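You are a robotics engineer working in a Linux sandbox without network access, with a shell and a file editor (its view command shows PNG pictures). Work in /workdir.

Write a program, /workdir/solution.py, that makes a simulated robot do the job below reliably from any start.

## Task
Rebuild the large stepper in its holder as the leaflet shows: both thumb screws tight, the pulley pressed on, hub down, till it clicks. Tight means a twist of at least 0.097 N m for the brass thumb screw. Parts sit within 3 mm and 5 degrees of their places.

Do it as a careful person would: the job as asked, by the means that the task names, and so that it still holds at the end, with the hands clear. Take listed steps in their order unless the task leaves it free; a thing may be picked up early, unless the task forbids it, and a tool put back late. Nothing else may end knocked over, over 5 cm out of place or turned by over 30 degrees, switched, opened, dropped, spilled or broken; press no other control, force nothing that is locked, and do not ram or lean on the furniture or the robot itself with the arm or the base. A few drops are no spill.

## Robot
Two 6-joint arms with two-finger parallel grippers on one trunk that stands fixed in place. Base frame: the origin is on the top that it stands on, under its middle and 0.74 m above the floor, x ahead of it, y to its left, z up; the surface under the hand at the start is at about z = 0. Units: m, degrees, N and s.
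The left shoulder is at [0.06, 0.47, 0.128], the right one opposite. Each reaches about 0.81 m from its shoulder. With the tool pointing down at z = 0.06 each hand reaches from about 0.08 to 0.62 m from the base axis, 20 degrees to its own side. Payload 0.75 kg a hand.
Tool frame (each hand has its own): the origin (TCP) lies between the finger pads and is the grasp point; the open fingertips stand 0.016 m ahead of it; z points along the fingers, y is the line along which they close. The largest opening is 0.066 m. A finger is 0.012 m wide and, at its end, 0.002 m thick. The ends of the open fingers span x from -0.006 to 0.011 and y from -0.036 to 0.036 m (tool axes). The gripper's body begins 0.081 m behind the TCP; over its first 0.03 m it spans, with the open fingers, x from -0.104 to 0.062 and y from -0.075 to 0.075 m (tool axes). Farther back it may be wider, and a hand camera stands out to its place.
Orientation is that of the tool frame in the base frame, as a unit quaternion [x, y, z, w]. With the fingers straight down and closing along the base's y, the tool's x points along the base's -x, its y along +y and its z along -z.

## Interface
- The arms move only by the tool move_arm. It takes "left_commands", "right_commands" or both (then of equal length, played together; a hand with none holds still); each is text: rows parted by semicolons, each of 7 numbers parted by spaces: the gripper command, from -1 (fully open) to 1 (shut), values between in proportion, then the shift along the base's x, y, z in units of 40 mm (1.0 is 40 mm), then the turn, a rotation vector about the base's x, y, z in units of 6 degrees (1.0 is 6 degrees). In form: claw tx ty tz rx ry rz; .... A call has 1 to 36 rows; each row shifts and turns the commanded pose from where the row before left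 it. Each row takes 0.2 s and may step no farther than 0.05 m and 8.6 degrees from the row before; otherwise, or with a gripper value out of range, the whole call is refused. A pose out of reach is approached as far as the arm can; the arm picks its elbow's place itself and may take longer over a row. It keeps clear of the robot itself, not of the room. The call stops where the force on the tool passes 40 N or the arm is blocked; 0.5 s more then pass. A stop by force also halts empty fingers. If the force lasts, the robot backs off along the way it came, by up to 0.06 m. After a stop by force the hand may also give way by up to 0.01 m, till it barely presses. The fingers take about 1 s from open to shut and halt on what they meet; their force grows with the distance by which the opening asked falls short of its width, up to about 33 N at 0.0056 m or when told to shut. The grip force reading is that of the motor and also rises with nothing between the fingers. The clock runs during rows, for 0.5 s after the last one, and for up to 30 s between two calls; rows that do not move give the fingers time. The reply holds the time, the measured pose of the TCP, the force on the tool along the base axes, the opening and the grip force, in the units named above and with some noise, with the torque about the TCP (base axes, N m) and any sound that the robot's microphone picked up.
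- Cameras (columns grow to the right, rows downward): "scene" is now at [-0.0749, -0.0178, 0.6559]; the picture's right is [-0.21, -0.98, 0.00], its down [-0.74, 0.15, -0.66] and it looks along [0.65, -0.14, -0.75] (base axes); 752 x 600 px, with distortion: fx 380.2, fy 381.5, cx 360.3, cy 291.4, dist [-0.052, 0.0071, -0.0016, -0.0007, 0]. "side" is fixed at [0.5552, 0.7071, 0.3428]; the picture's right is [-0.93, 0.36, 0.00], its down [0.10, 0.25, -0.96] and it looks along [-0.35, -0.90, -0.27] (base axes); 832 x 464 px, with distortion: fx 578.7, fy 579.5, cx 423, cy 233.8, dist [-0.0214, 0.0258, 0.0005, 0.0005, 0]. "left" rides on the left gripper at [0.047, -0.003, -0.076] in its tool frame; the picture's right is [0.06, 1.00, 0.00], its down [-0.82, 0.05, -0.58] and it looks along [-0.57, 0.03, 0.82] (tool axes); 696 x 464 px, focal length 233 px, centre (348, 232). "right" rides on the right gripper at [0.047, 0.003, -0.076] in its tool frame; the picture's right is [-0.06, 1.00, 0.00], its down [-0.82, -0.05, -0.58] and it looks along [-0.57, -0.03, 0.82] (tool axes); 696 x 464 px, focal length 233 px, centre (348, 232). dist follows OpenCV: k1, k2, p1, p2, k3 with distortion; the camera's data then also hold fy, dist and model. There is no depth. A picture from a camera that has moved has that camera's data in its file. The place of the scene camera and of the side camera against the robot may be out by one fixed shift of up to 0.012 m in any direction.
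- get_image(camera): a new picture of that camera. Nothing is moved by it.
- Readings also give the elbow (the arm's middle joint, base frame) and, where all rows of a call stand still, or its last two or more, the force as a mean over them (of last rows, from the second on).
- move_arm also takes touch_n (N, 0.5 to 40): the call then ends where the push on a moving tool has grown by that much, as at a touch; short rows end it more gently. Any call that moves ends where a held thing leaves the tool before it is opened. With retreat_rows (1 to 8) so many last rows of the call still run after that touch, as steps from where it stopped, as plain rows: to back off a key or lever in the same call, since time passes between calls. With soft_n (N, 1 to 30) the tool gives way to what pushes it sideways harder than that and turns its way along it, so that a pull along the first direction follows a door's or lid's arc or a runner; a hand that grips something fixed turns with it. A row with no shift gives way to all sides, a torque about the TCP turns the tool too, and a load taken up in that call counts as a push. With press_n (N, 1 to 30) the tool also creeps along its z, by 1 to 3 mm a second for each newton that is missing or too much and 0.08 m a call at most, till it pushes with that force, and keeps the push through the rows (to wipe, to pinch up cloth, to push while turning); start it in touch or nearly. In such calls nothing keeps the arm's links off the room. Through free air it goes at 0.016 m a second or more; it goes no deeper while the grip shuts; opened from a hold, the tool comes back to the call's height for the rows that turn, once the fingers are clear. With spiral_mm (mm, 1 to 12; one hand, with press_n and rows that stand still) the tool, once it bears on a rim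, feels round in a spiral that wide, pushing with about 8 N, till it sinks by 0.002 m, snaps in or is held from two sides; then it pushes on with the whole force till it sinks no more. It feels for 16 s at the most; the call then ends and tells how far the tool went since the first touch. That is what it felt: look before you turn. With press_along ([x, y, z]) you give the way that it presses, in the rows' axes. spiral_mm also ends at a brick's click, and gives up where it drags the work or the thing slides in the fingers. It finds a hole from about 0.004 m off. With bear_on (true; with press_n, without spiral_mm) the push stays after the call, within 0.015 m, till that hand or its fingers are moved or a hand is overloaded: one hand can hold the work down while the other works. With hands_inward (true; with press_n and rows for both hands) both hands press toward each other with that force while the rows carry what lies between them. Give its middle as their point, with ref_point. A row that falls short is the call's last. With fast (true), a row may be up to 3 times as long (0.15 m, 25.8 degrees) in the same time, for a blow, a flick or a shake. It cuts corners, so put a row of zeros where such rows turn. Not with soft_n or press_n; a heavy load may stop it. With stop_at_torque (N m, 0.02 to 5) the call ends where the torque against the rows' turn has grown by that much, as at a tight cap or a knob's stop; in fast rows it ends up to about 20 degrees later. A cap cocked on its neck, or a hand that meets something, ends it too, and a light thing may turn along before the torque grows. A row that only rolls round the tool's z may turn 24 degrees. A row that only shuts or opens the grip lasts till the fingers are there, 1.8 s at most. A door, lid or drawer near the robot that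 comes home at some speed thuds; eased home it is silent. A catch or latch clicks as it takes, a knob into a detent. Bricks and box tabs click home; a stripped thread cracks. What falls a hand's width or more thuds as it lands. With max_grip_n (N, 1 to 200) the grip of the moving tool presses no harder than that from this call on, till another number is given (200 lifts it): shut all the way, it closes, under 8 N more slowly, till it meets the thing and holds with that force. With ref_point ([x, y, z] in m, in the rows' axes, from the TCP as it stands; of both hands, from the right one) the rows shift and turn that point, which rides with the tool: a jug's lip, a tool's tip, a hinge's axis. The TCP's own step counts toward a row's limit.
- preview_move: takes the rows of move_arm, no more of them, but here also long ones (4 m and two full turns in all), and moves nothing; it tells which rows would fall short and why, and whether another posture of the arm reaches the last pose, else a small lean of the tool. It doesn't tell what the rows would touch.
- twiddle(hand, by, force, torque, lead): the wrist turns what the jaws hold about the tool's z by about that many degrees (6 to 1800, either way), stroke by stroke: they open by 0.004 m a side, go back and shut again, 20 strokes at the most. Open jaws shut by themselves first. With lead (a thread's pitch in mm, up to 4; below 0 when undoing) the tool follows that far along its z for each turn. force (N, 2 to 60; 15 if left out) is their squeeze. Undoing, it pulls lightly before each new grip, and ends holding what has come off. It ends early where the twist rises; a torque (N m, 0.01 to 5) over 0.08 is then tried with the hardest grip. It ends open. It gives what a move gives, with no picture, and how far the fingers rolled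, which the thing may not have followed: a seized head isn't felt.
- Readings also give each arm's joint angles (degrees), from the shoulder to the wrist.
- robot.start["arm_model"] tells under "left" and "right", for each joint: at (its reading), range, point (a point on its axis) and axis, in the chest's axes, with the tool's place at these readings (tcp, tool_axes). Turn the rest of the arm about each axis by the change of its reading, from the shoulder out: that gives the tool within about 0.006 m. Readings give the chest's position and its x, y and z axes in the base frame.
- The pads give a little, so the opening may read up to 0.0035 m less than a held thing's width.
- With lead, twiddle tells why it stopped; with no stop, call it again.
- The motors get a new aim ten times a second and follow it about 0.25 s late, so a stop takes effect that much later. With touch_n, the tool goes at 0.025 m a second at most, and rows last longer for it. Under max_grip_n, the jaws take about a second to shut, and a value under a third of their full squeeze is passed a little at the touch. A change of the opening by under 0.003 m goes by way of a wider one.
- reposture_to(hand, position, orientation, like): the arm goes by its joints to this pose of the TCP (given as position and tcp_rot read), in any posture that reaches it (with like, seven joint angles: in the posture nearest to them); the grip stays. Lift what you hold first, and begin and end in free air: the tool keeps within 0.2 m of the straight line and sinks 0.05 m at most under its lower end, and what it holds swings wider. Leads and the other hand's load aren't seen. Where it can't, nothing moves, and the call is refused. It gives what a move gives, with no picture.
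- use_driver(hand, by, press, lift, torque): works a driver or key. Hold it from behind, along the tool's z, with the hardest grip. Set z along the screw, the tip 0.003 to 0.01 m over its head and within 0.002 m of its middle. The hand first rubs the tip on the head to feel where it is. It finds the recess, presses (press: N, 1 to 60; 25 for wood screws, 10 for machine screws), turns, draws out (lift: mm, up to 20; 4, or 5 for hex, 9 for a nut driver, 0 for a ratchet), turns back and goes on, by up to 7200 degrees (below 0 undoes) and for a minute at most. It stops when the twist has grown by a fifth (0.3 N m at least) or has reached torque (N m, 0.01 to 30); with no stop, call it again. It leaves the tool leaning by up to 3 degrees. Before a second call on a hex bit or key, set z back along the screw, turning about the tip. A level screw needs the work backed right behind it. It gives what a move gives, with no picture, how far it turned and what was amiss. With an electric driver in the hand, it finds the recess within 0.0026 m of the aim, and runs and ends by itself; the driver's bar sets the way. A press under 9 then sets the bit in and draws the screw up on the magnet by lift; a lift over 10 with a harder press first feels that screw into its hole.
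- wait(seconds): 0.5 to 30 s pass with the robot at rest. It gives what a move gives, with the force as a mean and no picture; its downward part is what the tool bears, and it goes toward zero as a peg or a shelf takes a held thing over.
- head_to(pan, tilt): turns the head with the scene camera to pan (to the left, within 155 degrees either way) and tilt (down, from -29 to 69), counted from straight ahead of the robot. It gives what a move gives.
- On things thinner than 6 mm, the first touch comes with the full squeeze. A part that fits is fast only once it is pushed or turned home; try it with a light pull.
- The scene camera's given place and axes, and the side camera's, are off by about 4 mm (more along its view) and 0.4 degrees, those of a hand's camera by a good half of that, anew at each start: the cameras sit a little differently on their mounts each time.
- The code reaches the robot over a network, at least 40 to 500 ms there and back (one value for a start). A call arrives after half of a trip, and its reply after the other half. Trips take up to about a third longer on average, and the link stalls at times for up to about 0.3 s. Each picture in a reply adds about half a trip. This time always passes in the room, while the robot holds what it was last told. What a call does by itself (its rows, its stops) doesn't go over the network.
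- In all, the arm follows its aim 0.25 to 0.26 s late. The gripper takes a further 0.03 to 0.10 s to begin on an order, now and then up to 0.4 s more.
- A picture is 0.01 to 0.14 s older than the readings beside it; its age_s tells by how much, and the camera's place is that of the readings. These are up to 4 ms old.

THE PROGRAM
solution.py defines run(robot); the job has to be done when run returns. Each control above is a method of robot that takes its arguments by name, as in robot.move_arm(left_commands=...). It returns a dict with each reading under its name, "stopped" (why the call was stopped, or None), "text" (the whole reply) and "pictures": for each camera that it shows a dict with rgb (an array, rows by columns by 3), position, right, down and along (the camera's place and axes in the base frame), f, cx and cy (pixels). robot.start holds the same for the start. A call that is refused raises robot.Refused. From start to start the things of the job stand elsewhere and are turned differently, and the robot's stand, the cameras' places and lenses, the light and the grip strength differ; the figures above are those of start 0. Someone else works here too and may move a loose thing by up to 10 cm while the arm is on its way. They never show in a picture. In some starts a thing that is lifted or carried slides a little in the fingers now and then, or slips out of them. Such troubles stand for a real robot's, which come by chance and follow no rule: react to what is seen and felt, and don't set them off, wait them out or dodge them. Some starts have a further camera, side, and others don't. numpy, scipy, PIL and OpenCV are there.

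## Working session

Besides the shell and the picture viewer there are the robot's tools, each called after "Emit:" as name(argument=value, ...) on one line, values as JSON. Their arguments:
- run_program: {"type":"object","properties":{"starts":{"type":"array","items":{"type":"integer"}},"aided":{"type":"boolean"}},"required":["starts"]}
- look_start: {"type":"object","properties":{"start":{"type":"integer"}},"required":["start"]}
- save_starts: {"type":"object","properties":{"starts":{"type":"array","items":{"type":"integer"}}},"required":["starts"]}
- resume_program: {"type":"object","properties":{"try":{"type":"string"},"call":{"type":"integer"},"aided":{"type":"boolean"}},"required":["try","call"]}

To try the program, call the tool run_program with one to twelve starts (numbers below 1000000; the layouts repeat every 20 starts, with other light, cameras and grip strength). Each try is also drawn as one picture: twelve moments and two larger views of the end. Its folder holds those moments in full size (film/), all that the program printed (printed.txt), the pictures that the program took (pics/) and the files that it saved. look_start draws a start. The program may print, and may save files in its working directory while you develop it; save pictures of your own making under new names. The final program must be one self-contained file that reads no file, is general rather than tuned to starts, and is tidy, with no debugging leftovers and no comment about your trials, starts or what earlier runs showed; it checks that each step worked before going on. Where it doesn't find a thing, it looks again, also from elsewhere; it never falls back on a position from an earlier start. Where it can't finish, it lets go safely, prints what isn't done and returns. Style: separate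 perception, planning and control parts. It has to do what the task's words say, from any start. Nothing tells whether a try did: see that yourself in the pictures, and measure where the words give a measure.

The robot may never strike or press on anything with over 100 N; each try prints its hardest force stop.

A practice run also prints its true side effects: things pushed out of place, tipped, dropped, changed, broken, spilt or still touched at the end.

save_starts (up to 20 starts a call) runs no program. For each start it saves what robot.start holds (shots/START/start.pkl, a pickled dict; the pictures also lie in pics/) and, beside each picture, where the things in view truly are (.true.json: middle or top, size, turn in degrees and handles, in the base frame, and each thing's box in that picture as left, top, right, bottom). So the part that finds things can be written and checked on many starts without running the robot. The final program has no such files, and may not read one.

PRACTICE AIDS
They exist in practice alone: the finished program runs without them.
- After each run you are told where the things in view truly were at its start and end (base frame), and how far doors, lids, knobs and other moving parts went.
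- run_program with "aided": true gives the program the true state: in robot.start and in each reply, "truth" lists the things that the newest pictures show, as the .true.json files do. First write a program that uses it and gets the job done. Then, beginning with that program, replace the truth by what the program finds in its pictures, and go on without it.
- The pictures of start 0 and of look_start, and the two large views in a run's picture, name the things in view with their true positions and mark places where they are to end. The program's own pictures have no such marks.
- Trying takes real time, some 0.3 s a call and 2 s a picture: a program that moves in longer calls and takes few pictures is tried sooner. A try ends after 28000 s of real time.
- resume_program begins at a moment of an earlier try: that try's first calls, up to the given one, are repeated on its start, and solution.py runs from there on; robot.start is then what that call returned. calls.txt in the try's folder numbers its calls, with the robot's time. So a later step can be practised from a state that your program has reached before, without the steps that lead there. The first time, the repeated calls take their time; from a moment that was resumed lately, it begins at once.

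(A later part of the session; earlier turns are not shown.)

```bash
cd /workdir && cat src/e_belief.py src/f_eyes.py
```

```text
# =============================================================================
# Perception, part 2: one Kalman filter for the arms' errors, the cameras and the things
# =============================================================================
@dataclass
class Estimate:
    """A pose, and its twist for each error of the filter's state."""
    T: np.ndarray
    J: np.ndarray

    def __matmul__(self, other):
        if isinstance(other, Estimate):
            return Estimate(self.T @ other.T, adjoint(inverse(other.T)) @ self.J + other.J)
        return Estimate(self.T @ other, adjoint(inverse(other)) @ self.J)

    def inverse(self):
        return Estimate(inverse(self.T), -adjoint(self.T) @ self.J)


class Belief:
    """Named states, each a pose or six joint offsets, with their joint covariance."""
    SIZE = 6 * 20

    def __init__(self):
        self.values, self.slots = {}, {}
        self.P = np.zeros((self.SIZE, self.SIZE))

    def put(self, key, value, noise):
        """Sets a state. Given an Estimate, its error stays tied to the others."""
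        slot = self.slots.setdefault(key, slice(6 * len(self.slots), 6 * len(self.slots) + 6))
        tied = isinstance(value, Estimate)
        change = np.eye(self.SIZE)
        change[slot] = value.J if tied else 0
        self.P = change @ self.P @ change.T
        self.P[slot, slot] += noise
        self.values[key] = value.T if tied else value

    def get(self, key):
        return Estimate(self.values[key], np.eye(self.SIZE)[self.slots[key]])

    def exact(self, T):
        return Estimate(T, np.zeros((6, self.SIZE)))

    def loosen(self, key, noise):
        self.P[self.slots[key], self.slots[key]] += noise

    def covariance(self, estimate):
        return estimate.J @ self.P @ estimate.J.T

    def update(self, estimate, T, information, floor=np.zeros((6, 6)), pull=np.zeros(6)):
        """Takes in that the estimate was measured as T; floor is an error that the measurement can't get under."""
        soften = np.linalg.inv(np.eye(6) + information @ floor)
        pull = soften @ (information @ to_twist(inverse(estimate.T) @ T) + pull)
        information = soften @ information
        gain = self.P @ estimate.J.T @ np.linalg.inv(np.eye(6) + information @ self.covariance(estimate))
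        step = gain @ pull
        self.P = self.P - gain @ information @ estimate.J @ self.P
        self.P = (self.P + self.P.T) / 2
        for key, slot in self.slots.items():
            value = self.values[key]
            self.values[key] = value + step[slot] if value.ndim == 1 else value @ from_twist(step[slot])


class Thing:
    """A part and where it is believed to be: on the table (no parent), in a hand or on another part."""

    def __init__(self, belief, kind):
        self.belief, self.kind = belief, kind
        self.shape, self.parent = kind.shape, None
        self.found = False          # there is a belief about where it is
        self.identified = False     # a hand's camera has seen it closely, and which way round it stands
        self.guises = []            # till then, other shapes and poses (in its frame) that would look alike from afar
        self.strayed = False        # it has been lost, so it may lie anyhow
        self.tries = 0              # at its seat, since it was last taken up
        self.guided = False         # though it is held, it is deep in a bore

    @property
    def T(self):
        return self.estimate().T

    @property
    def held(self):
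        return isinstance(self.parent, Hand)

    @property
    def seated(self):
        return isinstance(self.parent, Thing)

    @property
    def middle(self):
        return self.kind.middle(self.T)

    def estimate(self):
        own = self.belief.get(self)
        return own if self.parent is None else self.parent.estimate() @ own

    def set_loose(self, T, noise):
        self.parent, self.found, self.identified, self.guises = None, True, False, []
        self.belief.put(self, T, noise)

    def lose(self):
        self.attach(None, 0.0)
        self.found, self.identified, self.strayed = False, False, True

    def attach(self, parent, noise):
        """From now on it moves with the parent."""
        estimate = self.estimate()
        self.belief.put(self, estimate if parent is None else parent.estimate().inverse() @ estimate, noise)
        self.parent, self.tries = parent, 0

    def freedom(self, shift_mm, turn_deg):
        """The covariance of a move of that size, in the ways that the thing can move where it is."""
        if self.held and self.guided:
            return spread((min(shift_mm, 0.5), min(shift_mm, 0.5), shift_mm), min(turn_deg, 1))
        if self.held:
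            tips = adjoint(inverse(self.T) @ self.parent.T @ pose(Z * FINGERTIP * MM))
            return tips @ spread(shift_mm * np.array([1, 0.3, 1]), turn_deg * np.array([0.4, 1, 0.4])) @ tips.T
        if self.seated:
            return spread(shift_mm * self.kind.play * np.array([0.3, 0.3, 0]), (0, 0, turn_deg))
        if self.kind is HOLDER:
            return spread((shift_mm, shift_mm, 0), (0, 0, turn_deg))
        return spread(shift_mm, turn_deg)

    def slides(self):
        """Moves, in its own frame, that a held thing may have made: down, and round the line between the fingertips."""
        T, tips = self.T, self.parent.T @ pose(Z * FINGERTIP * MM)
        return [inverse(T) @ pose(-Z * drop * MM) @ tips @ turn(Y * swung * DEG) @ inverse(tips) @ T
                for drop in (0, 4, 8, 13, 18, 24) for swung in ((0,) if self.guided else (0, -9, 9))]

    def loosen(self, shift_mm, turn_deg):
        """Allows that it has moved."""
        self.belief.loosen(self, self.freedom(shift_mm, turn_deg))

    def relabel(self, T):
        """Moves its frame, as when it turns out to stand another way round."""
        self.belief.put(self, self.belief.get(self) @ T, 0.0)


class Hand:
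    """Where a hand and its camera truly are, for the joint angles that are read."""
    DRIFT = spread(0.9, 0.35)       # what the offsets don't explain
    DRIFT_SPAN = 30 * DEG           # the joints' travel over which that error is forgotten

    def __init__(self, belief, name, start):
        self.belief, self.name = belief, name
        self.linkage = Linkage(start["arm_model"][name], np.array(start["chest position"]))
        self.angles = self.linkage.solve(read_pose(start, name))
        self.opening = start[name + "_opening"]
        self.given_mount = inverse(read_pose(start, name)) @ View(start["pictures"][name]).place
        belief.put((name, "offsets"), np.zeros(6), np.diag(np.array([1.5, 1.0, 1.0, 3.0, 1.5, 3.0]) * DEG) ** 2)
        belief.put((name, "base"), np.eye(4), spread(3, 0.2))
        belief.put((name, "tip"), np.eye(4), spread(1, 0.3))
        belief.put((name, "drift"), np.eye(4), self.DRIFT)
        belief.put((name, "mount"), self.given_mount, spread(2, 0.2))

    def state(self, what):
        return self.belief.get((self.name, what))

    @property
    def T(self):
        return self.estimate().T

    def estimate(self):
        offsets = self.state("offsets")
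        angles = self.angles + offsets.T
        links = Estimate(self.linkage.forward(angles), self.linkage.jacobian(angles) @ offsets.J)
        return self.state("base") @ links @ self.state("tip") @ self.state("drift")

    def camera(self):
        return self.estimate() @ self.state("mount")

    def angles_for(self, T):
        """The joint angles that will be read when the tool truly is at T."""
        base, tip, drift, offsets = (self.belief.values[self.name, what] for what in ("base", "tip", "drift", "offsets"))
        return self.linkage.solve(inverse(base) @ T @ inverse(tip @ drift)) - offsets

    def pose_for(self, angles):
        base, tip, drift, offsets = (self.belief.values[self.name, what] for what in ("base", "tip", "drift", "offsets"))
        return base @ self.linkage.forward(angles + offsets) @ tip @ drift

    def note_reading(self, T):
        angles = self.linkage.solve(T)
        kept = np.exp(-np.linalg.norm(angles - self.angles) / self.DRIFT_SPAN)
        drift = self.state("drift")
        self.belief.put((self.name, "drift"), Estimate(blend(np.eye(4), drift.T, kept), drift.J * kept),
                        self.DRIFT * (1 - kept ** 2) + spread(0.1, 0.04))
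        self.angles = angles


def read_pose(reply, name):
    return pose(reply[name + "_position"], Rotation.from_quat(reply[name + "_tcp_rot"]).as_matrix())


# =============================================================================
# Perception, part 3: following the things with the hands' cameras
# =============================================================================
FIT_FLOOR = spread(0.15, 0.15)      # no fit is trusted more than this


def merit(fit):
    return fit.support * min(1.0, fit.visible / 20) - 0.004 * fit.surprise ** 2


def locate(view, shape, prior, covariance, screens, moves=(np.eye(4),), round_=False):
    """The best fit of a shape anywhere that the prior allows; moves are leans or slides to search from."""
    corners = np.vstack(shape.skin)
    size = np.linalg.norm(corners, axis=1).max()
    across = np.eye(3) - np.outer(*[unit(prior[:3, :3].T @ prior[:3, 3])] * 2)
    reach = 3 * np.sqrt(np.linalg.eigvalsh(across @ covariance[:3, :3] @ across)[-1])
    spin = 0.0 if round_ else 2.5 * np.sqrt(covariance[5, 5])
    pixel = np.linalg.norm(prior[:3, 3]) / view.focal
    if reach + spin * size < 4 * pixel and len(moves) == 1:
        return fit_edges(view, shape, prior, covariance, screens=screens, reaches=(5, 3, 2.5))
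    step = 5 * pixel / size
    yaws = np.arange(-int(spin / step), int(spin / step) + 1) * step
    found = [search_shifts(view, shape, prior @ move @ turn(Z * yaw), reach, screens) for yaw in yaws for move in moves]
    starts = [prior] + [T for _, T in sorted(found, key=lambda entry: -entry[0])[:2 + len(moves) // 4]]
    return max((fit_edges(view, shape, prior, covariance, start, screens) for start in starts), key=merit)


def evidence(fit):
    """Like merit, but a fit that accounts for more edges counts for more."""
    return fit.visible * (merit(fit) - 0.5)


def guises(thing):
    """How a thing seen from afar may truly rest: its shape and its pose in the believed frame."""
    kind, found = thing.kind, [(thing.shape, np.eye(4))] + thing.guises
    if kind.symmetry:
        return [(shape, T @ turn(Z * quarter * np.pi / 2)) for shape, T in found for quarter in range(4 // kind.symmetry)]
    return found


def wobbles(kind, T, leaning):
    """Moves, in its own frame, to search for a resting thing from. It may lean on the edge of something."""
    if abs(T[2, 2]) < 0.7:
        across = unit(np.cross(Z, T[:3, 2]))
        turns = [Z * yaw + across * pitch for yaw in (0, -7, 7, -14, 14) for pitch in ((-14, -7, 7, 14) if leaning else (0,))]
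    else:
        turns = [lean * np.r_[way, 0] for lean in (12, 24) for way in circle(1, count=8)[1]] if leaning else [0 * Z]
    return [turned_about(T, kind.middle(T), vector * DEG) for vector in turns]


STREAKED = {ROTOR: (69, 83, 3.2, 5), PULLEY: (10.5, 14.5, 9.6, 6)}     # the shaft and the teeth: from, to, radius, half width


def streak_side(view, kind, T, screens):
    """Near 1 if a part's lengthwise streaks show at the right end, near -1 if at the other, 0 if that can't be seen."""
    low, high, radius, half = STREAKED[kind]
    aside, streaks = np.linspace(-half, half, 19)[:, None], []
    for end in T, T @ kind.end_for_end:
        facing = unit(inverse(end)[:3, 3] * [1, 1, 0])
        arc = facing * np.sqrt(np.maximum(radius ** 2 - aside ** 2, 0)) + np.cross(Z, facing) * aside
        points = carry(end, (arc + np.linspace(low, high, 11)[:, None, None] * Z) * MM)
        clear = view.holds(view.project(points[:, 9]), 10)
        for shape, place, margin in [(kind.shape, end, -0.3 * MM), *screens]:
            clear &= ~shape.hides(carry(inverse(place), points[:, 9]), inverse(place)[:3, 3], margin)
        if clear.sum() < 5:
            return 0.0
        steps = np.median(np.diff(view.sample(view.tones[..., 0], view.project(points[clear])), axis=1), axis=0)
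        streaks.append(np.abs(steps - np.median(steps)).sum() + view.faint)
    return (streaks[0] - streaks[1]) / sum(streaks)


class Eyes:
    """Takes pictures with the hands' cameras and brings the belief up to date."""
    CONVINCING = 0.55       # the merit of a fit that is believed anywhere
    PASSABLE = 0.45         # and of one that is believed where the thing was expected

    def __init__(self, robot, belief, things):
        self.robot, self.belief, self.things = robot, belief, things

    def picture(self, hand):
        view = View(self.robot.get_image(camera=hand.name)["pictures"][hand.name])
        hand.note_reading(view.place @ inverse(hand.given_mount))
        return view

    def calibrate_mount(self, view, hand):
        """Finds how the camera sits on the hand from where the fingers show."""
        seen = hand.state("mount").inverse()
        fit = fit_edges(view, fingers_shape(hand.opening), seen.T, self.belief.covariance(seen), reaches=(14, 8, 4, 2.5))
        if fit.support > 0.75:
            self.belief.update(seen, fit.T, fit.information, spread(0.1, 0.05), fit.pull)
        return fit.support > 0.75

    def screens(self, hand, thing):
        """What may hide a thing: the fingers and the things next to it."""
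        to_camera = inverse(hand.camera().T)
        near = [other for other in self.things if other is not thing and other.found
                and (other.parent is hand or np.linalg.norm(other.T[:3, 3] - thing.T[:3, 3]) < 0.12)]
        return [(fingers_shape(hand.opening), to_camera @ hand.T, 0.8 * MM)] + [
            (other.shape, to_camera @ other.T, 0.0 if other.parent or other.kind is HOLDER else 1 * MM)
            for other in near]

    def fit(self, view, hand, thing, doubt=0.0, guise=None, **options):
        shape, label = guise or (thing.shape, np.eye(4))
        seen = hand.camera().inverse() @ thing.estimate() @ label
        return locate(view, shape, seen.T, self.belief.covariance(seen) + FIT_FLOOR + doubt,
                      self.screens(hand, thing), round_=not thing.kind.symmetry, **options)

    def accept(self, hand, thing, fit):
        if merit(fit) < (self.PASSABLE if fit.visible > 40 else self.CONVINCING):
            return False
        self.belief.update(hand.camera().inverse() @ thing.estimate(), fit.T, fit.information, FIT_FLOOR, fit.pull)
        return True

    def measure(self, view, hand, thing):
        """Finds a thing where it should be, unless it shows clearly better a little way off."""
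        fit, moved = self.fit(view, hand, thing), None
        if thing.held:
            searches = ((1.5, 2), 0.95, 0.035, [np.eye(4)]), ((5, 7), 0.7, 0.1, thing.slides())
        else:
            searches = ((4, 5), 0.7, 0.1, [np.eye(4)]),
        for doubt, content, gain, moves in searches:
            if merit(fit) < content and fit.visible > 25:
                wider = self.fit(view, hand, thing, thing.freedom(*doubt), moves=moves)
                if merit(wider) > max(merit(fit) + gain, self.CONVINCING) and wider.visible > 25:
                    fit, moved = wider, doubt
        if moved:
            thing.loosen(*np.array(moved) * max(1.0, fit.surprise / 2))
        return self.accept(hand, thing, fit)

    def look(self, hand, things):
        """One picture. Gives those of the things that it shows."""
        view = self.picture(hand)
        return [thing for thing in things if self.measure(view, hand, thing)]

    def other_ways(self, view, hand, thing, count=4):
        """Guises for the likeliest directions that a round part may point in, if it rests anyhow."""
        T, to_camera, screens = thing.T, inverse(hand.camera().T), self.screens(hand, thing)
        ways = [np.r_[way * np.cos(rise), np.sin(rise)] for rise in np.array([0, -22, 22, -45, 45, 68]) * DEG
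                for way in circle(1, count=int(30 * np.cos(rise)))[1]]
        labels = [turned_about(T, thing.middle, rotation_vector(swing(T[:3, 2], way))) for way in ways + [Z]]
        labels = [label for label in labels if (T @ label)[2, 3] > -0.015]     # not through the table
        labels.sort(key=lambda label: -search_shifts(view, thing.kind.shape, to_camera @ T @ label, 14 * MM, screens)[0])
        chosen = []
        for label in labels:
            if all(angle_between(label[:3, 2], other[:3, 2]) > 30 * DEG for other in chosen):
                chosen.append(label)
        return [(thing.kind.shape, label) for label in chosen[:count]]

    def fit_guises(self, view, hand, thing, options):
        """Fits each guise, also leaning if none fits well. Gives each one's fit, guise and doubt, the best first."""
        kind, found = thing.kind, []
        for leaning in False, True:
            for shape, label in options:
                T = thing.T @ label
                doubt = kind.resting_doubt(T, 4, 8) * (leaning or abs(label[2, 2]) < 0.999)
                fit = self.fit(view, hand, thing, doubt, (shape, label), moves=wobbles(kind, T, leaning))
                found.append((fit, (shape, label), doubt))
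            if max(merit(entry[0]) for entry in found) > 0.7:
                break
        return sorted(found, key=lambda entry: -(merit if kind.symmetry else evidence)(entry[0]))

    def right_way_round(self, view, hand, thing, found):
        """Those fits, or ones with the other end up if the picture says so, and whether it is plain."""
        kind, (fit, (shape, label), _) = thing.kind, found[0]
        if kind in (REAR_CAP, FRONT_CAP):
            turned = self.fit_guises(view, hand, thing, [(shape, T @ kind.end_for_end) for _, T in guises(thing)])
            lead = (evidence(fit) - evidence(turned[0][0])) / max(fit.visible, turned[0][0].visible, 1)
            return found if lead > 0 else turned, abs(lead) > 0.04
        if kind is PULLEY or (kind is ROTOR and not is_upright(thing.T @ label)):
            side = streak_side(view, kind, fit.T, self.screens(hand, thing))
            return found if side > -0.15 else self.fit_guises(view, hand, thing, [(shape, label @ kind.end_for_end)]), abs(side) > 0.3
        return found, True

    def identify(self, hand, thing, margin):
        """The first close look: which way round does the thing rest? Any other way has to fit worse by the margin."""
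        view, kind = self.picture(hand), thing.kind
        options = guises(thing) + (self.other_ways(view, hand, thing) if thing.strayed and not kind.symmetry else [])
        found, plain = self.right_way_round(view, hand, thing, self.fit_guises(view, hand, thing, options))
        fit, (shape, label), doubt = found[0]
        rivals = [other for other, _, _ in found if merit(other) > merit(fit) - margin and not kind.alike(other.T, fit.T)]
        if merit(fit) < self.CONVINCING or (margin and (rivals or not plain)):
            return False
        thing.shape = shape
        thing.relabel(label)
        self.belief.loosen(thing, doubt)
        thing.identified = self.accept(hand, thing, fit)
        return True

    def assume_level(self, thing):
        """If a thing seems to stand level, on the table or on a board, it does."""
        T = thing.T
        sigma = np.sqrt(np.diag(self.belief.covariance(thing.estimate())))
        if tilt_of(T) < 2 * DEG + 2 * sigma[3:5].max() < 7 * DEG:
            level = standing(*T[:3, 3], yaw_of(T))
            self.belief.update(thing.estimate(), level, np.diag([0, 0, 0, 1, 1, 0]) / (0.25 * DEG) ** 2)
```

```bash
cd /workdir && cat src/h_control.py && sed -n 640,800p runs/025_start608/trace.txt | cut -c1-220
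```

```text
# =============================================================================
# Control: moving a soft arm to where it is wanted
# =============================================================================
class Trouble(Exception):
    """A step didn't work."""


def claw_for(opening):
    return float(np.clip(1 - 2 * opening / FULL_OPENING, -1, 1))


class Slack:
    """A Kalman filter for how far the joints come to rest behind their aim."""
    AIM, CENTRE, FRICTION, SAG = (slice(k, k + 6) for k in (0, 6, 12, 18))
    GIVE = np.array([0, 2.2, 1.6, 3.3, 3.3, 0]) * DEG       # for each kg of load and m of lever

    def __init__(self, linkage):
        self.linkage, self.load = linkage, 0.0
        self.state = np.r_[np.zeros(12), 0.25, 0.68, 0.4, 0.09, 0.08, 0.25, 0, 1.9, 1.5, 1.8, 1.8, 0] * DEG
        self.P = np.diag(np.r_[np.zeros(6), np.full(6, 0.08), 0.04, 0.1, 0.06, 0.03, 0.03, 0.04, 0, 0.3, 0.4, 0.8, 0.8, 0] * DEG) ** 2

    def terms(self, angles, heading):
        """The lag as a matrix on the state, and the part of it that the load adds."""
        axes, jacobian = self.linkage.forward(angles)[:3, :3], self.linkage.jacobian(angles)
        lever = axes[2] @ jacobian[:3]
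        by_aim = -np.linalg.pinv(jacobian, 1e-3) @ np.block([[axes.T, np.zeros((3, 3))], [np.zeros((3, 3)), np.eye(3)]])
        return np.hstack([by_aim, np.eye(6), np.diag(heading), np.diag(lever)]), self.load * self.GIVE * lever

    def lag(self, angles, heading):
        """heading: the way that each joint turned last, or zero for one that is to stay without creeping."""
        matrix, by_load = self.terms(angles, heading)
        return matrix @ self.state + by_load

    def doubt_aim(self):
        self.P[self.AIM], self.P[:, self.AIM] = 0, 0
        self.P[self.AIM, self.AIM] = spread((4, 4, 8), 1)

    def drift(self, amount):
        self.P[self.AIM, self.AIM] += spread(0.03, 0.01)
        self.P[self.CENTRE, self.CENTRE] += np.eye(6) * amount ** 2

    def learn(self, angles, heading, lag, moved):
        """Takes in the lag of the joints that moved. Gives how far the robot's aim lies from the one kept here."""
        matrix, by_load = self.terms(angles, heading)
        matrix, surprise = matrix[moved], (lag - by_load - matrix @ self.state)[moved]
        noise = matrix[:, self.AIM] @ spread(0.8, 0.08) @ matrix[:, self.AIM].T + np.eye(len(matrix)) * (0.08 * DEG) ** 2
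        expected = matrix @ self.P @ matrix.T + noise
        expected *= max(1.0, surprise @ np.linalg.solve(expected, surprise) / 16)
        gain = self.P @ matrix.T @ np.linalg.inv(expected)
        self.state += gain @ surprise
        self.P -= gain @ matrix @ self.P
        offset, self.state[self.AIM] = self.state[self.AIM].copy(), 0
        return offset


class Arm:
    """Drives one hand. Rows are steps from the robot's last aim, so that aim is kept here."""
    MOST_ROWS = 36
    GRID = 0.1 * MM         # the robot keeps its aim to this
    DEAD = 0.05 * DEG       # a joint is left alone for less than this
    STICKY = np.array([0.25, 0.1, 0.25, 0, 0, 0]) * DEG     # and a large one for less than this, if others can make up
    FEEL = 5 * DEG
    CARE = 1 / np.r_[0.3 * MM, 0.3 * MM, 2 * MM, 0.7 * DEG, 0.7 * DEG, 0.3 * DEG]

    def __init__(self, robot, hand):
        self.robot, self.hand, self.linkage = robot, hand, hand.linkage
        self.claw = -1.0
        self.slack = Slack(self.linkage)
        self.reply, self.heard = robot.start, ""
        self.guess_aim()

    def reading(self, what):
        return np.asarray(self.reply[f"{self.hand.name}_{what}"])

    def guess_aim(self):
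        self.aim = self.linkage.forward(self.hand.angles + self.slack.lag(self.hand.angles, np.zeros(6)))
        self.slack.doubt_aim()

    def note(self, reply):
        self.reply = reply
        self.heard += " ".join(line for line in reply["text"].splitlines() if line.startswith("heard"))
        self.hand.note_reading(read_pose(reply, self.hand.name))
        self.hand.opening = float(self.reading("opening"))
        return reply

    def send(self, aims, still=0):
        """Plays aims as rows, as many as each needs, and then rows that stand still."""
        rows = []
        for aim in aims:
            start = self.aim
            count = int(max(np.linalg.norm((aim - start)[:3, 3]) / 0.048,
                            np.linalg.norm(rotation_vector(aim @ inverse(start))) / (8.4 * DEG))) + 1
            for share in np.arange(1, count + 1) / count:
                goal = blend(start, aim, share)
                shift = np.round((goal - self.aim)[:3, 3] / self.GRID) * self.GRID
                rows.append(np.r_[shift / 0.04, rotation_vector(goal @ inverse(self.aim)) / (6 * DEG)])
                self.aim = pose(self.aim[:3, 3] + shift, goal[:3, :3])
        self.play(rows + [np.zeros(6)] * still)

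    def play(self, rows, **options):
        for part in np.array_split(rows, (len(rows) - 1) // self.MOST_ROWS + 1):
            text = "; ".join(" ".join(f"{value:.5f}" for value in (self.claw, *row)) for row in part)
            reply = self.note(self.robot.move_arm(**{self.hand.name + "_commands": text}, **options))
            if reply["stopped"] or "out of reach" in reply["text"]:
                self.guess_aim()
            if reply["stopped"]:
                raise Trouble(f"the {self.hand.name} arm was stopped: {reply['stopped']}")

    def follow_angles(self, targets, still=1, free=True):
        """Takes the joints through angles, aiming past each by its slack. free: nothing is being touched."""
        start = passed = self.hand.angles
        heading, stretch, doubled, aims = np.zeros(6), np.zeros(6), np.zeros(6, bool), []
        for target in targets:
            step = np.where(np.abs(target - passed) > self.DEAD, target - passed, 0)
            back = step * heading < 0
            stretch, doubled = np.where(back, 0, stretch) + np.abs(step), doubled | back
            heading, passed = np.where(step, np.sign(step), heading), passed + step
            aims.append(self.linkage.forward(passed + self.slack.lag(passed, heading)))
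        self.send(aims, still)
        self.slack.drift(0.02 * DEG + 0.002 * np.linalg.norm(self.hand.angles - start))
        moved = stretch > np.where(doubled, 2.0, 0.4) * DEG
        if free and moved.any():
            offset = self.slack.learn(self.hand.angles, heading, self.linkage.solve(self.aim) - self.hand.angles, moved)
            self.aim = pose(offset[:3]) @ self.aim @ turn(offset[3:])

    def paced(self, corners, step):
        """Joint angles along straight lines through true poses, at most step apart and closer at the ends."""
        lengths = [max(np.linalg.norm((B - A)[:3, 3]) / step, np.linalg.norm(rotation_vector(B @ inverse(A))) / (7.5 * DEG), 1e-6)
                   for A, B in zip(corners, corners[1:])]
        marks = np.r_[0, np.cumsum(lengths)]
        paces = np.ones(int(np.ceil(marks[-1])))
        if len(paces) > 2 and step > 5 * MM:
            paces = np.r_[0.4, paces[1:], 0.5, 0.25]
        places = np.interp(np.cumsum(paces) / paces.sum() * marks[-1], marks, np.arange(len(corners)))
        numbers = np.minimum(places.astype(int), len(corners) - 2)
        return [self.hand.angles_for(blend(corners[k], corners[k + 1], place - k)) for k, place in zip(numbers, places)]

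    def travel(self, goal, load=()):
        """Up, across and down, with a pause before each change of way so that the joints catch up."""
        route = plan_route(self.hand, goal, load)
        up, across = self.paced([self.hand.T, route[0]], 0.025), self.paced(route, 0.04)
        self.follow_angles(up + across + across[-1:] * 2 + self.paced([route[-1], goal], 0.025), still=2)

    def move(self, goal, step=0.01, **options):
        self.follow_angles(self.paced([self.hand.T, goal], step), **options)

    def bring(self, work, goal, step=0.008, **options):
        """Brings work, a frame that rides with the tool, to the goal. The wrist makes up for joints that stay."""
        hand = self.hand
        riding = inverse(hand.T) @ work
        target = hand.angles_for(goal @ inverse(riding))
        stays = np.abs(target - hand.angles) < self.STICKY
        motion = self.CARE[:, None] * (adjoint(inverse(riding)) @ self.linkage.jacobian(target))
        target[~stays] += np.linalg.lstsq(motion[:, ~stays], motion[:, stays] @ (target - hand.angles)[stays], rcond=None)[0]
        target[stays] = hand.angles[stays]
        self.move(hand.pose_for(target), step, **options)

    def relax(self):
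        """Stays where it is and stops pushing."""
        self.follow_angles([self.hand.angles], still=0)

    def set_opening(self, opening, squeeze=200):
        self.claw = claw_for(opening)
        self.play([np.zeros(6)], max_grip_n=squeeze)

    def roll(self, angle):
        """Turns the last joint alone."""
        count = int(np.ceil(abs(angle) / (23 * DEG)))
        self.aim = self.aim @ turn(Z * angle)
        self.play([np.r_[0, 0, 0, self.aim[:3, 2] * angle / count / (6 * DEG)]] * count)

    def feel(self):
        """One short roll. Gives the torque that it took (N m), the joint's own friction included."""
        self.roll(self.FEEL)
        return -float(self.reading("wrist_torque") @ self.hand.T[:3, 2])
[256  402]    l front end cap sup 0.81 vis  58 sur 1.3 ok  d[ 0.3  0.2  0.6  0.  -0.1  0. ] seat[ 0.4  0.4  0.7  0.1 -0.   0.2]
[258  407] ROLL 310 twist 0.099 lag [-0.01 -2.09 -0.08 -0.09 -0.23  0.81] pos [408.4  23.1 110.3] open 14.0 grip 8.8 F [-3.   4.1 -5.8]
[259  408] ROLL 5 twist 0.135 lag [-0.01 -2.09 -0.07 -0.16 -0.29  0.63] pos [408.5  23.4 110.4] open 13.8 grip 9.2 F [-2.2  2.4 -5.1]
[260  409] ROLL 5 twist 0.078 lag [ 0.   -2.12 -0.02 -0.24 -0.34  0.66] pos [408.6  23.4 110.3] open 13.8 grip 8.8 F [-2.2  3.2 -6.6]
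[262  413]  move l pos [407.6  23.8 131.9] lag [-0.08 -0.7  -0.86 -0.09  0.15 -0.05] F [-10.5  11.4  -3.6] open 25.0
[262  413]   miss l step 0 free 1 rad -0.4 tan -0.3 z 0.2 turn 0.00
[263  416] ROLL -320 twist -0.059 lag [-0.09 -1.3  -0.47 -0.05  0.32 -0.82] pos [408.3  22.2 128.1] open 25.0 grip 0.0 F [ 2.9 -3.4  0.6]
[264  417]  move l pos [409.4  22.6 122.9] lag [-0.1  -2.24 -0.06  0.07  0.06 -0.33] F [ 10.  -12.9   1.5] open 25.0
[264  417]   miss l step 1 free 1 rad -0.1 tan -0.4 z -0.2 turn 0.08
[265  417]    l thumb screw   sup 0.80 vis  30 sur 0.2 ok  d[-0.2  0.1  0.1  0.1  0.   0. ] seat[-0.5  0.1  1.6  0.4  0.3 -0. ]
[265  417]    l front end cap sup 0.87 vis  70 sur 1.2 ok  d[-0.3  0.1  0.3 -0.  -0.2 -0.1] seat[-0.2  0.3  0.4  0.  -0.2  0.2]
[266  418]  move l pos [409.4  22.5 109.3] lag [-0.13 -2.37  0.35  0.2  -0.24  0.05] F [ 10.8 -12.7   2.2] open 25.0
[266  418]   miss l step 1 free 1 rad 0.1 tan -0.6 z 0.7 turn 0.18
[267  418]    l thumb screw   sup 0.80 vis  31 sur 0.4 ok  d[-0.1 -0.  -0.2  0.1  0.1  0. ] seat[-0.4 -0.1  0.8  0.4  0.3  0. ]
[267  418]    l front end cap sup 0.83 vis  59 sur 0.8 ok  d[ 0.2  0.   0.4 -0.  -0.1  0.1] seat[ 0.3  0.3  0.5  0.  -0.1  0.3]
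[269  424] ROLL 310 twist 0.087 lag [-0.25 -2.    0.69 -0.01 -0.05  0.71] pos [412.4  22.8 115.2] open 13.8 grip 9.1 F [ 6.2 -8.   0.4]
[270  425] ROLL 5 twist 0.136 lag [-0.13 -2.01  0.66 -0.18  0.14  0.57] pos [412.3  21.9 115. ] open 13.8 grip 8.9 F [ 11.5 -14.4   3.8]
[271  426] ROLL 5 twist 0.098 lag [-0.1  -2.1   0.87 -0.23 -0.15  0.61] pos [412.   22.1 115.2] open 13.8 grip 9.1 F [ 0.  -0.2 -0.1]
[273  428]  move l pos [411.8  22.7 137.3] lag [-0.09 -0.52 -1.17 -0.27  0.55  0.32] F [-9.9 12.3 -3.9] open 24.7
[273  428]   miss l step 0 free 1 rad 0.3 tan 0.4 z 0.3 turn 0.36
[274  432] ROLL -320 twist -0.061 lag [-0.08 -1.96 -0.39 -0.11 -0.18 -0.5 ] pos [410.9  22.3 127.1] open 24.7 grip 0.1 F [ 0.4 -2.9 -2.1]
[275  433]  move l pos [409.4  22.6 121.5] lag [-0.06 -2.03 -0.52 -0.18  0.56 -0.11] F [ 10.9 -13.    1.6] open 24.7
[275  433]   miss l step 1 free 1 rad 0.1 tan -0.4 z -0.9 turn 0.26
[276  433]    l thumb screw   sup 0.80 vis  30 sur 0.4 ok  d[-0.1 -0.2 -0.3  0.1  0.  -0.1] seat[-0.4 -0.3  0.5  0.5  0.3  0. ]
[276  433]    l front end cap sup 0.84 vis  69 sur 1.3 ok  d[-0.2 -0.   0.7 -0.1 -0.1 -0. ] seat[-0.1  0.2  0.8 -0.  -0.   0.1]
[277  434]  move l pos [409.6  23.2 108.4] lag [-0.09 -2.24  0.17 -0.27 -0.11  0.43] F [  9.9 -12.4   1.6] open 24.7
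[277  434]   miss l step 1 free 1 rad -0.3 tan 0.2 z 0.7 turn 0.17
[278  434]    l thumb screw   sup 0.73 vis  31 sur 0.7 ok  d[-0.2 -0.2 -0.3  0.1  0.  -0. ] seat[-0.5 -0.2 -0.2  0.5  0.3 -0. ]
[278  434]    l front end cap sup 0.85 vis  59 sur 1.0 ok  d[ 0.   0.   0.2 -0.  -0.2  0.2] seat[ 0.1  0.3  0.3  0.1 -0.1  0.3]
[280  440] ROLL 310 twist 0.092 lag [-0.23 -1.95  0.12 -0.05 -0.49  0.74] pos [409.4  25.1 111.3] open 14.3 grip 10.0 F [ 5.1 -6.4  1.2]
[281  440] ROLL 5 twist 0.167 lag [-0.24 -2.01  0.25 -0.19 -0.51  0.58] pos [410.   25.2 111.5] open 14.3 grip 10.4 F [ 8.3 -9.9  2.8]
[282  441] ROLL 5 twist 0.121 lag [-0.26 -2.03  0.3  -0.1  -0.57  0.57] pos [409.9  25.1 111.5] open 14.3 grip 10.1 F [ 4.  -4.6 -0.4]
[284  444]  move l pos [409.8  24.8 134. ] lag [-0.16 -0.8  -0.51 -0.   -0.09 -0.1 ] F [-9.3 12.8 -3.5] open 25.5
[284  444]   miss l step 0 free 1 rad -0.4 tan 0.3 z 0.7 turn 0.11
[285  448] ROLL -320 twist -0.055 lag [-0.13 -1.61  0.11  0.02 -0.03 -1.02] pos [410.4  22.7 129.3] open 25.5 grip 0.0 F [ 4.9 -6.5  2.1]
[286  449]  move l pos [410.   23.4 120.9] lag [-0.12 -2.39  0.27 -0.3  -0.19 -0.37] F [ 11.  -13.1   3. ] open 25.5
[286  449]   miss l step 1 free 1 rad -0.2 tan 0.5 z -0.4 turn 0.21
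[287  449]    l thumb screw   sup 0.47 vis  30 sur 1.3 BAD d[-1.4  0.4  0.7  0.   0.1  0.5] seat[-1.8  0.3  0.4  0.4  0.4  0. ]
[287  449]    l front end cap sup 0.65 vis  59 sur 3.3 ok  d[-3.7  0.1  0.5 -0.1  0.3 -0.5] seat[-3.6  0.3  0.6 -0.1  0.3 -0.3]
[287  449] TROUBLE the thumb screw isn't where it should be
[287  449] == recover []
[288  452]  move l pos [410.4  21.7 161.9] lag [-0.1  -1.4   0.73 -0.06 -0.81  0.3 ] F [-8.3 11.2 -4.3] open 25.5
[288  452]   miss l step 1 free 1 rad 0.0 tan -0.2 z 1.1 turn 0.16
[289  458]  move l pos [329.9 298.5 252.2] lag [ 0.2  -1.53  0.29  0.01 -0.05  0.4 ] F [ 4.8 -4.   2.6] open 25.5
[289  458]   miss l step 2 free 1 rad -0.4 tan -1.0 z 2.0 turn 0.27
[290  458] SURVEY pulley [ 446. -102.   14.] tilt 0 yaw -0 score 0.81 guises 0
[290  458] HEAD 0 leaflet (array([0.52, 0.11]), -4) places 162 clutter 2
[290  458] == tighten ['thumb screw']
[290  458] == check_motor []
[291  462]  move l pos [388.   53.9 200.7] lag [-0.53 -1.   -0.33 -0.06 -0.53  0.13] F [-7.2  9.1 -4.5] open 65.5
[291  462]   miss l step 2 free 1 rad -0.4 tan 2.1 z -3.3 turn 0.65
[292  462]    l holder        sup 0.82 vis  90 sur 1.9 ok  d[ 1.3 -0.4 -1.5 -0.1 -0.4  0.2]
[292  462]    l stator        sup 0.77 vis  20 sur 1.1 ok  d[ 0.6  0.2  0.  -0.   0.   0.4] seat[ 0.6  0.1 -0.1 -0.  -0.   0.5]
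[292  462]    l rotor         sup 0.39 vis  21 sur 0.7 BAD d[ 0.   0.1  0.1 -0.1  0.1  0.1] seat[ 0.   0.2 -0.1  0.2  0.4 -0. ]
[292  462]    l front end cap sup 0.50 vis 103 sur 2.8 meh d[-0.6 -0.  -0.2  0.1 -0.1 -1.1] seat[-0.6  0.2 -0.1  0.2 -0.1 -1.6]
[292  462]    l thumb screw   sup 0.65 vis  21 sur 2.6 ok  d[-0.3  0.3 -1.4 -0.2 -0.2  0.4] seat[-0.6  0.3 -1.6  0.2  0.1  0. ]
[292  462]    l thumb screw   sup 0.39 vis  29 sur 1.7 BAD d[-0.2  0.2 -0.4 -0.3 -0.3 -0.2] seat[-0.3  0.2  4.4 -0.3 -0.3  0. ]
[293  467]  move l pos [382.8  42.7 174.1] lag [-0.6  -0.74  0.28  0.5  -0.18 -0.85] F [ 1.6 -1.2  3.7] open 65.5
[293  467]   miss l step 2 free 1 rad 0.2 tan -0.5 z 1.0 turn 0.49
[294  467]    l holder        sup 0.78 vis  95 sur 0.5 ok  d[ 0.5  0.  -0.1  0.1 -0.1  0.1]
[294  467]    l rear end cap  sup 0.77 vis  32 sur 1.4 ok  d[ 1.2 -0.1  0.1 -0.1  0.   0.5] seat[ 0.9  0.   0.  -0.2 -0.1  0.4]
[294  467]    l stator        sup 0.72 vis  23 sur 1.2 ok  d[ 0.1  0.2  0.  -0.2  0.  -0.5] seat[ 0.1  0.2 -0.  -0.2 -0.  -0.2]
[294  467]    l rotor         sup 0.32 vis  24 sur 0.3 BAD d[-0. -0. -0.  0. -0. -0.] seat[-0.   0.  -0.3  0.3  0.2  0. ]
[294  467]    l front end cap sup 0.43 vis 100 sur 2.7 BAD d[-0.9  0.1  0.3 -0.1 -0.3  0.5] seat[-1.1  0.3  0.4  0.  -0.3 -0.2]
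[294  467]    l thumb screw   sup 0.28 vis  24 sur 0.3 BAD d[ 0.   0.   0.1 -0.   0.  -0. ] seat[-0.3 -0.  -1.3  0.4  0.3  0. ]
[294  467]    l thumb screw   sup 0.33 vis  30 sur 1.1 BAD d[-0.2 -0.1 -0.2  0.2 -0.3 -0.1] seat[-0.3 -0.1  4.6  0.2 -0.3  0. ]
[295  471]  move l pos [387.1  43.4 154.8] lag [-0.11 -0.68  0.02 -0.   -0.39  0.08] F [1.  0.5 1.9] open 65.5
[295  471]   miss l step 2 free 1 rad -1.5 tan 0.9 z -0.1 turn 0.38
[296  471]    l holder        sup 0.85 vis  85 sur 0.6 ok  d[ 0.5 -0.1 -0.3  0.1 -0.1 -0.1]
[296  471]    l rear end cap  sup 0.74 vis  31 sur 2.0 ok  d[ 0.6 -0.3  0.1  0.  -0.  -0.3] seat[ 1.5 -0.2  0.1 -0.1 -0.1 -0.1]
[296  471]    l stator        sup 0.43 vis  47 sur 1.2 BAD d[-0.3  0.  -0.  -0.1 -0.1 -0.2] seat[-0.3  0.  -0.1 -0.1 -0.1 -0.1]
[296  471]    l rotor         sup 0.34 vis  27 sur 1.6 BAD d[ 0.  -0.2 -0.1  0.4 -0.1 -0. ] seat[ 0.  -0.1 -0.3  0.7  0.1 -0. ]
[296  471]    l front end cap sup 0.49 vis 103 sur 6.6 BAD d[-2.2  0.4 -0.4  0.  -1.  -0.1] seat[-2.4  0.7 -0.3  0.1 -1.  -0.9]
[296  471]    l thumb screw   sup 0.25 vis  27 sur 0.8 BAD d[-0.2  0.2  0.1 -0.1 -0.   0.3] seat[-0.5  0.2 -1.4  0.3  0.2 -0. ]
[296  471]    l thumb screw   sup 0.35 vis  29 sur 0.3 BAD d[-0.1  0.  -0.1 -0.  -0.1 -0.1] seat[-0.1 -0.   4.7  0.  -0.1 -0. ]
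[296  471] == doubt ['thumb screw']
[296  471] TROUBLE the thumb screw has left its place
[296  471] == recover []
[297  474]  move l pos [387.3  43.3 194.8] lag [-0.32 -1.01 -0.44  0.13 -0.26 -0.3 ] F [-5.4  6.7 -3.2] open 65.5
[297  474]   miss l step 1 free 1 rad 0.6 tan -0.0 z -0.2 turn 0.10
[298  478]  move l pos [329.6 301.9 251.7] lag [-0.4  -1.19 -0.12  0.08  0.16 -0.44] F [ 5.4 -3.9  2.7] open 65.5
[298  478]   miss l step 2 free 1 rad -1.4 tan 1.6 z 1.9 turn 0.48
[299  478] SURVEY pulley [ 446. -102.   14.] tilt 0 yaw -0 score 0.81 guises 0
[299  478] HEAD 0 leaflet (array([0.52, 0.11]), -4) places 162 clutter 3
[299  478] == install ['thumb screw']
[299  478] == check_motor []
[300  483]  move l pos [384.2  51.4 202. ] lag [-0.43 -0.57 -0.76  0.05 -0.35  0.1 ] F [-8.5  8.3 -4.1] open 65.5
[300  483]   miss l step 2 free 1 rad -0.9 tan -2.5 z -1.9 turn 0.57
[301  483]    l holder        sup 0.83 vis  93 sur 1.6 ok  d[ 1.1 -0.5 -1.3 -0.2 -0.3 -0.1]
[301  483]    l rear end cap  sup 0.47 vis  27 sur 1.7 BAD d[-0.5  0.  -0.1  0.  -0.1 -0.1] seat[ 0.8  0.  -0.1 -0.1 -0.2 -0.2]
[301  483]    l stator        sup 0.60 vis  30 sur 3.0 ok  d[-0.8  0.1 -0.2 -0.  -0.5 -0. ] seat[-0.8  0.1 -0.3 -0.  -0.5  0.1]
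[301  483]    l rotor         sup 0.43 vis  21 sur 1.2 BAD d[ 0.1  0.   0.2 -0.   0.2  0. ] seat[ 0.1  0.1 -0.   0.2  0.5  0. ]
[301  483]    l front end cap sup 0.52 vis 101 sur 2.7 meh d[-0.6  0.1 -0.4  0.  -0.1 -0.8] seat[-0.8  0.3 -0.3  0.1 -0.1 -1.5]
[301  483]    l thumb screw   sup 0.67 vis  22 sur 2.5 ok  d[-0.3  0.4 -0.5 -0.2 -0.2  0.4] seat[-0.6  0.3 -1.9  0.2  0.1  0. ]
[301  483] == inspect ['thumb screw']
[302  487]  move l pos [368.1  57.4 153.6] lag [-0.39 -2.16  0.33  0.   -0.46 -0.4 ] F [ 7.3 -8.2  0.3] open 65.5
[302  487]   miss l step 2 free 1 rad 0.7 tan 0.0 z 0.2 turn 0.28
[303  487]    l thumb screw   sup 0.76 vis  31 sur 2.4 ok  d[-3.7 -0.   5.5  0.5 -1.6  0.1] seat[-2.9 -0.2  5.5  0.5 -1.6 -0. ]
[303  487] IDENT thumb screw True True [365.  63. 100.] tilt 2 yaw -87 
[303  487] PICK thumb screw left at [365.  61.  27.] tilt 0 slant 10/10 cost 0.11 [-53.  25.  79.   1.  66.  -7.]
[304  489]  move l pos [365.8  60.8 142.7] lag [-0.5  -0.48 -0.14  0.22  0.07 -0.44] F [ 1.6 -0.1  3. ] open 34.3
[304  489]   miss l step 2 free 1 rad 0.2 tan -0.0 z -1.2 turn 0.16
[305  489]    l thumb screw   sup 0.64 vis  42 sur 1.7 ok  d[-1.1 -0.8  1.6 -0.4  0.2  0. ] seat[-5.2 -1.5  6.7 -0.4  0.2 -0. ]
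[306  491]  move l pos [365.4  60.5 129.6] lag [-0.25 -0.4  -0.21  0.29  0.08 -0.61] F [ 0.6 -1.5  2.8] open 34.3
[306  491]   miss l step 1 free 1 rad 0.1 tan -0.7 z -0.7 turn 0.25
[307  491]    l thumb screw   sup 0.57 vis  43 sur 1.2 ok  d[-0.6 -0.4  0.2 -0.1  0.   0. ] seat[-5.3 -1.4  6.8 -0.2  0.1  0. ]
[308  492]  move l pos [366.8  61.2 113.8] lag [-0.2  -0.76  0.16 -0.24 -0.23 -0.04] F [ 1.6 -1.4  2.5] open 34.3
[308  492]   miss l step 1 free 1 rad 0.3 tan 1.0 z -1.7 turn 0.48
[309  492]    l thumb screw   sup 0.57 vis  48 sur 1.1 ok  d[-0.5 -0.4  0.  -0.1  0.2 -0. ] seat[-5.4 -1.6  6.8 -0.1  0.2  0. ]
[310  493]  move l pos [364.8  61.5 113.5] lag [-0.23 -2.25 -0.41  0.1  -0.33  0.01] F [ 2.1 -2.3 -2.1] open 34.3
[310  493]   miss l step 1 free 1 rad -1.3 tan -0.5 z -2.0 turn 0.52
[311  493]    l thumb screw   sup 0.59 vis  47 sur 0.5 ok  d[-0.1  0.1  0.1  0.1  0.1  0. ] seat[-5.2 -1.2  7.  -0.   0.2 -0. ]
[312  495]  move l pos [366.7  59.6 117.7] lag [-0.26 -1.9  -0.28  0.22  0.09 -0.49] F [ 4.5 -7.8  0.5] open 34.3
[312  495]   miss l step 1 free 1 rad 1.6 tan -0.1 z 2.1 turn 0.53
[313  495]    l thumb screw   sup 0.62 vis  42 sur 1.6 ok  d[ 0.3  0.3  0.3  0.   0.1 -0. ] seat[-4.8 -1.   7.2 -0.1  0.2  0. ]
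[315  499]  move l pos [365.4  61.7 162.9] lag [-0.32 -2.1  -0.81  0.09 -0.1   0.11] F [ 0.8  0.1 -4.4] open 13.5
[315  499]   miss l step 1 free 1 rad -0.4 tan 0.7 z -0.2 turn 0.19
[316  499]    l thumb screw   sup 0.76 vis  40 sur 1.7 ok  d[ 3.6  0.3 -1.7 -0.3 -1.4  0. ] seat[-3.  -1.6 49.8 -0.6 -1.   0. ]
[316  499] == set_in ['thumb screw']
[317  502]  move l pos [365.4  57.3 194.5] lag [-0.34 -2.31  0.66 -0.03 -0.8  -0.25] F [ 7.2 -9.3  3.6] open 13.5
[317  502]   miss l step 2 free 1 rad 0.3 tan -0.3 z 1.7 turn 0.27
[318  502]    l thumb screw   sup 0.80 vis  46 sur 1.8 ok  d[ 2.1  1.6 -0.4  1.1 -1.4  0. ] seat[ 1.4  1.3 80.9  1.  -1.1 -0. ]
[318  502]    l front end cap sup 0.70 vis 111 sur 2.7 ok  d[-2.9  0.1  0.7  0.1  0.   0.3] seat[-3.3  0.4  0.8  0.2  0.  -0.6]
[318  502]    l rotor         sup 0.57 vis   9 sur 1.1 BAD d[-0.2  0.1 -0.1 -0.  -0.1  0. ] seat[-0.2  0.1 -0.4  0.2  0.1  0. ]
[318  502]    l stator        sup 0.76 vis  38 sur 0.8 ok  d[-0.2  0.1  0.  -0.1  0.1 -0.2] seat[-0.2  0.1 -0.1 -0.1  0.1 -0.3]
[318  502]    l rear end cap  sup 0.47 vis  33 sur 0.4 BAD d[ 0.1  0.1  0.   0.  -0.  -0. ] seat[ 1.   0.1  0.  -0.1 -0.1  0. ]
[318  502]    l holder        sup 0.82 vis  72 sur 1.6 ok  d[ 4.8  0.  -0.6  0.1  0.  -0.3]
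[319  504]  move l pos [365.9  54.  181.6] lag [-0.21 -0.63 -0.53  0.   -0.38  0.09] F [-4.5  5.9 -2.3] open 13.5
[319  504]   miss l step 1 free 1 rad -0.2 tan -0.3 z 1.2 turn 0.12
[320  504]    l thumb screw   sup 0.76 vis  46 sur 0.9 ok  d[-0.2 -0.  -0.1 -0.1  0.2  0. ] seat[-0.7 -0.5 68.1 -0.4  0.2  0. ]
[320  504]    l thumb screw   sup 0.31 vis   7 sur 0.4 BAD d[-0.2  0.1 -0.  -0.  -0.   0.1] seat[-0.5  0.2 -1.8  0.4  0.2 -0. ]
[320  504]    l front end cap sup 0.43 vis  86 sur 3.4 BAD d[-2.   0.7 -0.4  0.  -0.1  0.2] seat[-2.4  0.9 -0.3  0.1 -0.1 -0.5]
[320  504]    l stator        sup 0.76 vis  41 sur 3.8 ok  d[-2.1  0.4 -0.2 -0.  -0.3 -0.3] seat[-2.2  0.4 -0.3  0.  -0.3 -0.5]
[320  504]    l rear end cap  sup 0.68 vis  44 sur 0.9 ok  d[-0.2 -0.1 -0.  -0.   0.1 -0.1] seat[ 0.5 -0.  -0.1 -0.1 -0.  -0. ]
[320  504]    l holder        sup 0.86 vis  78 sur 0.6 ok  d[ 1.9  0.1 -0.2  0.  -0.   0.1]
[321  506]  move l pos [365.7  53.1 176. ] lag [-0.15 -1.48  0.3   0.1  -0.4  -0.05] F [ 5.6 -8.3  5.3] open 13.5
[321  506]   miss l step 1 free 0 rad 0.2 tan -0.7 z 6.7 turn 0.70
[322  506]    l thumb screw   sup 0.74 vis  47 sur 0.8 ok  d[-1.1  0.  -0.2 -0.   0.9  0. ] seat[-0.4 -0.3 62.4  0.1  0.4 -0. ]
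[322  506]    l thumb screw   sup 0.21 vis   8 sur 0.6 BAD d[-0.4  0.3 -0.1 -0.  -0.   0.4] seat[-0.8  0.3 -1.8  0.4  0.2 -0. ]
[322  506]    l front end cap sup 0.63 vis  95 sur 6.7 meh d[-5.  -0.1 -0.2  0.1 -0.2  0.4] seat[-5.3  0.2 -0.1  0.1 -0.2 -0.2]
[322  506]    l rotor         sup 0.55 vis   7 sur 1.2 BAD d[-0.2  0.  -0.1 -0.  -0.1 -0. ] seat[-0.2  0.1 -0.4  0.3  0.1  0. ]
[322  506]    l stator        sup 0.75 vis  41 sur 1.2 ok  d[-0.4 -0.1  0.  -0.1  0.2  0.1] seat[-0.4 -0.2 -0.1 -0.1  0.1 -0.3]
[322  506]    l rear end cap  sup 0.64 vis  28 sur 3.2 ok  d[ 2.5 -1.   0.1 -0.  -0.1  3.9] seat[ 2.6 -0.9  0.1 -0.1 -0.2  4.1]
[322  506]    l holder        sup 0.86 vis  76 sur 0.9 ok  d[ 3.5 -0.1 -0.   0.  -0.  -0.2]
[322  506] LOWER thumb screw to [-4.7  2.9 56. ] got [-3.   2.7 62.4  0.2  0.3  0. ]
[323  508]  move l pos [361.9  48.1 179.6] lag [-0.45 -0.49 -1.13  0.31  0.11 -0.63] F [-6.   9.1 -3.5] open 13.5
[323  508]   miss l step 1 free 1 rad -0.7 tan -0.6 z -1.0 turn 0.26
[324  508]    l thumb screw   sup 0.78 vis  46 sur 0.6 ok  d[ 0.2  0.1  0.1  0.1 -0.1  0. ] seat[-0.4 -2.2 65.9 -0.2  0.  -0. ]
[324  508]    l thumb screw   sup 0.23 vis   7 sur 0.6 BAD d[-0.5  0.4 -0.  -0.  -0.   0.3] seat[-0.8  0.4 -1.8  0.4  0.3 -0. ]
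[324  508]    l front end cap sup 0.46 vis  87 sur 2.9 BAD d[ 0.5  1.9  0.7  0.  -0.  -1.5] seat[ 0.1  2.1  0.8  0.1 -0.  -1.9]
[324  508]    l rotor         sup 0.54 vis   4 sur 0.4 BAD d[-0.3 -0.2 -0.1  0.  -0.   0. ] seat[-0.3 -0.1 -0.3  0.3  0.2  0. ]
[324  508]    l stator        sup 0.45 vis  41 sur 3.5 BAD d[-2.7  0.8 -0.2  0.1  0.1  1.9] seat[-2.7  0.8 -0.3  0.1  0.   1.5]
[324  508]    l rear end cap  sup 0.68 vis  41 sur 2.4 ok  d[-2.5  1.4  0.1  0.1 -0.1 -3.7] seat[ 0.   0.2  0.1 -0.  -0.2  0.3]
[324  508]    l holder        sup 0.85 vis  80 sur 0.6 ok  d[-0.4  0.  -0.1  0.   0.   0.1]
[325  510]  move l pos [365.5  51.  179.8] lag [-0.06 -2.19 -0.36  0.04 -0.03  0.18] F [ 2.8 -5.4 -1.5] open 13.5
[325  510]   miss l step 1 free 1 rad 0.5 tan 0.2 z -0.8 turn 0.27
[326  510]    l thumb screw   sup 0.80 vis  46 sur 0.6 ok  d[0.1 0.  0.2 0.1 0.  0. ] seat[ 0.1 -1.  66.2 -0.2  0.2 -0. ]
[326  510]    l thumb screw   sup 0.20 vis   6 sur 0.7 BAD d[-0.5  0.2 -0.3 -0.   0.   0.3] seat[-0.9  0.2 -2.   0.4  0.3  0. ]
[326  510]    l front end cap sup 0.66 vis 100 sur 7.8 BAD d[-5.4  0.3 -0.3  0.1 -0.   0. ] seat[-5.8  0.6 -0.2  0.2 -0.  -0.4]
[326  510]    l rotor         sup 0.67 vis   3 sur 0.3 BAD d[ 0.2  0.1  0.1  0.   0.  -0. ] seat[ 0.2  0.1 -0.1  0.3  0.3  0. ]
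[326  510]    l stator        sup 0.77 vis  49 sur 4.0 ok  d[-2.8  0.2 -0.4 -0.1  0.  -0.2] seat[-2.8  0.2 -0.5 -0.1  0.  -0.6]
```

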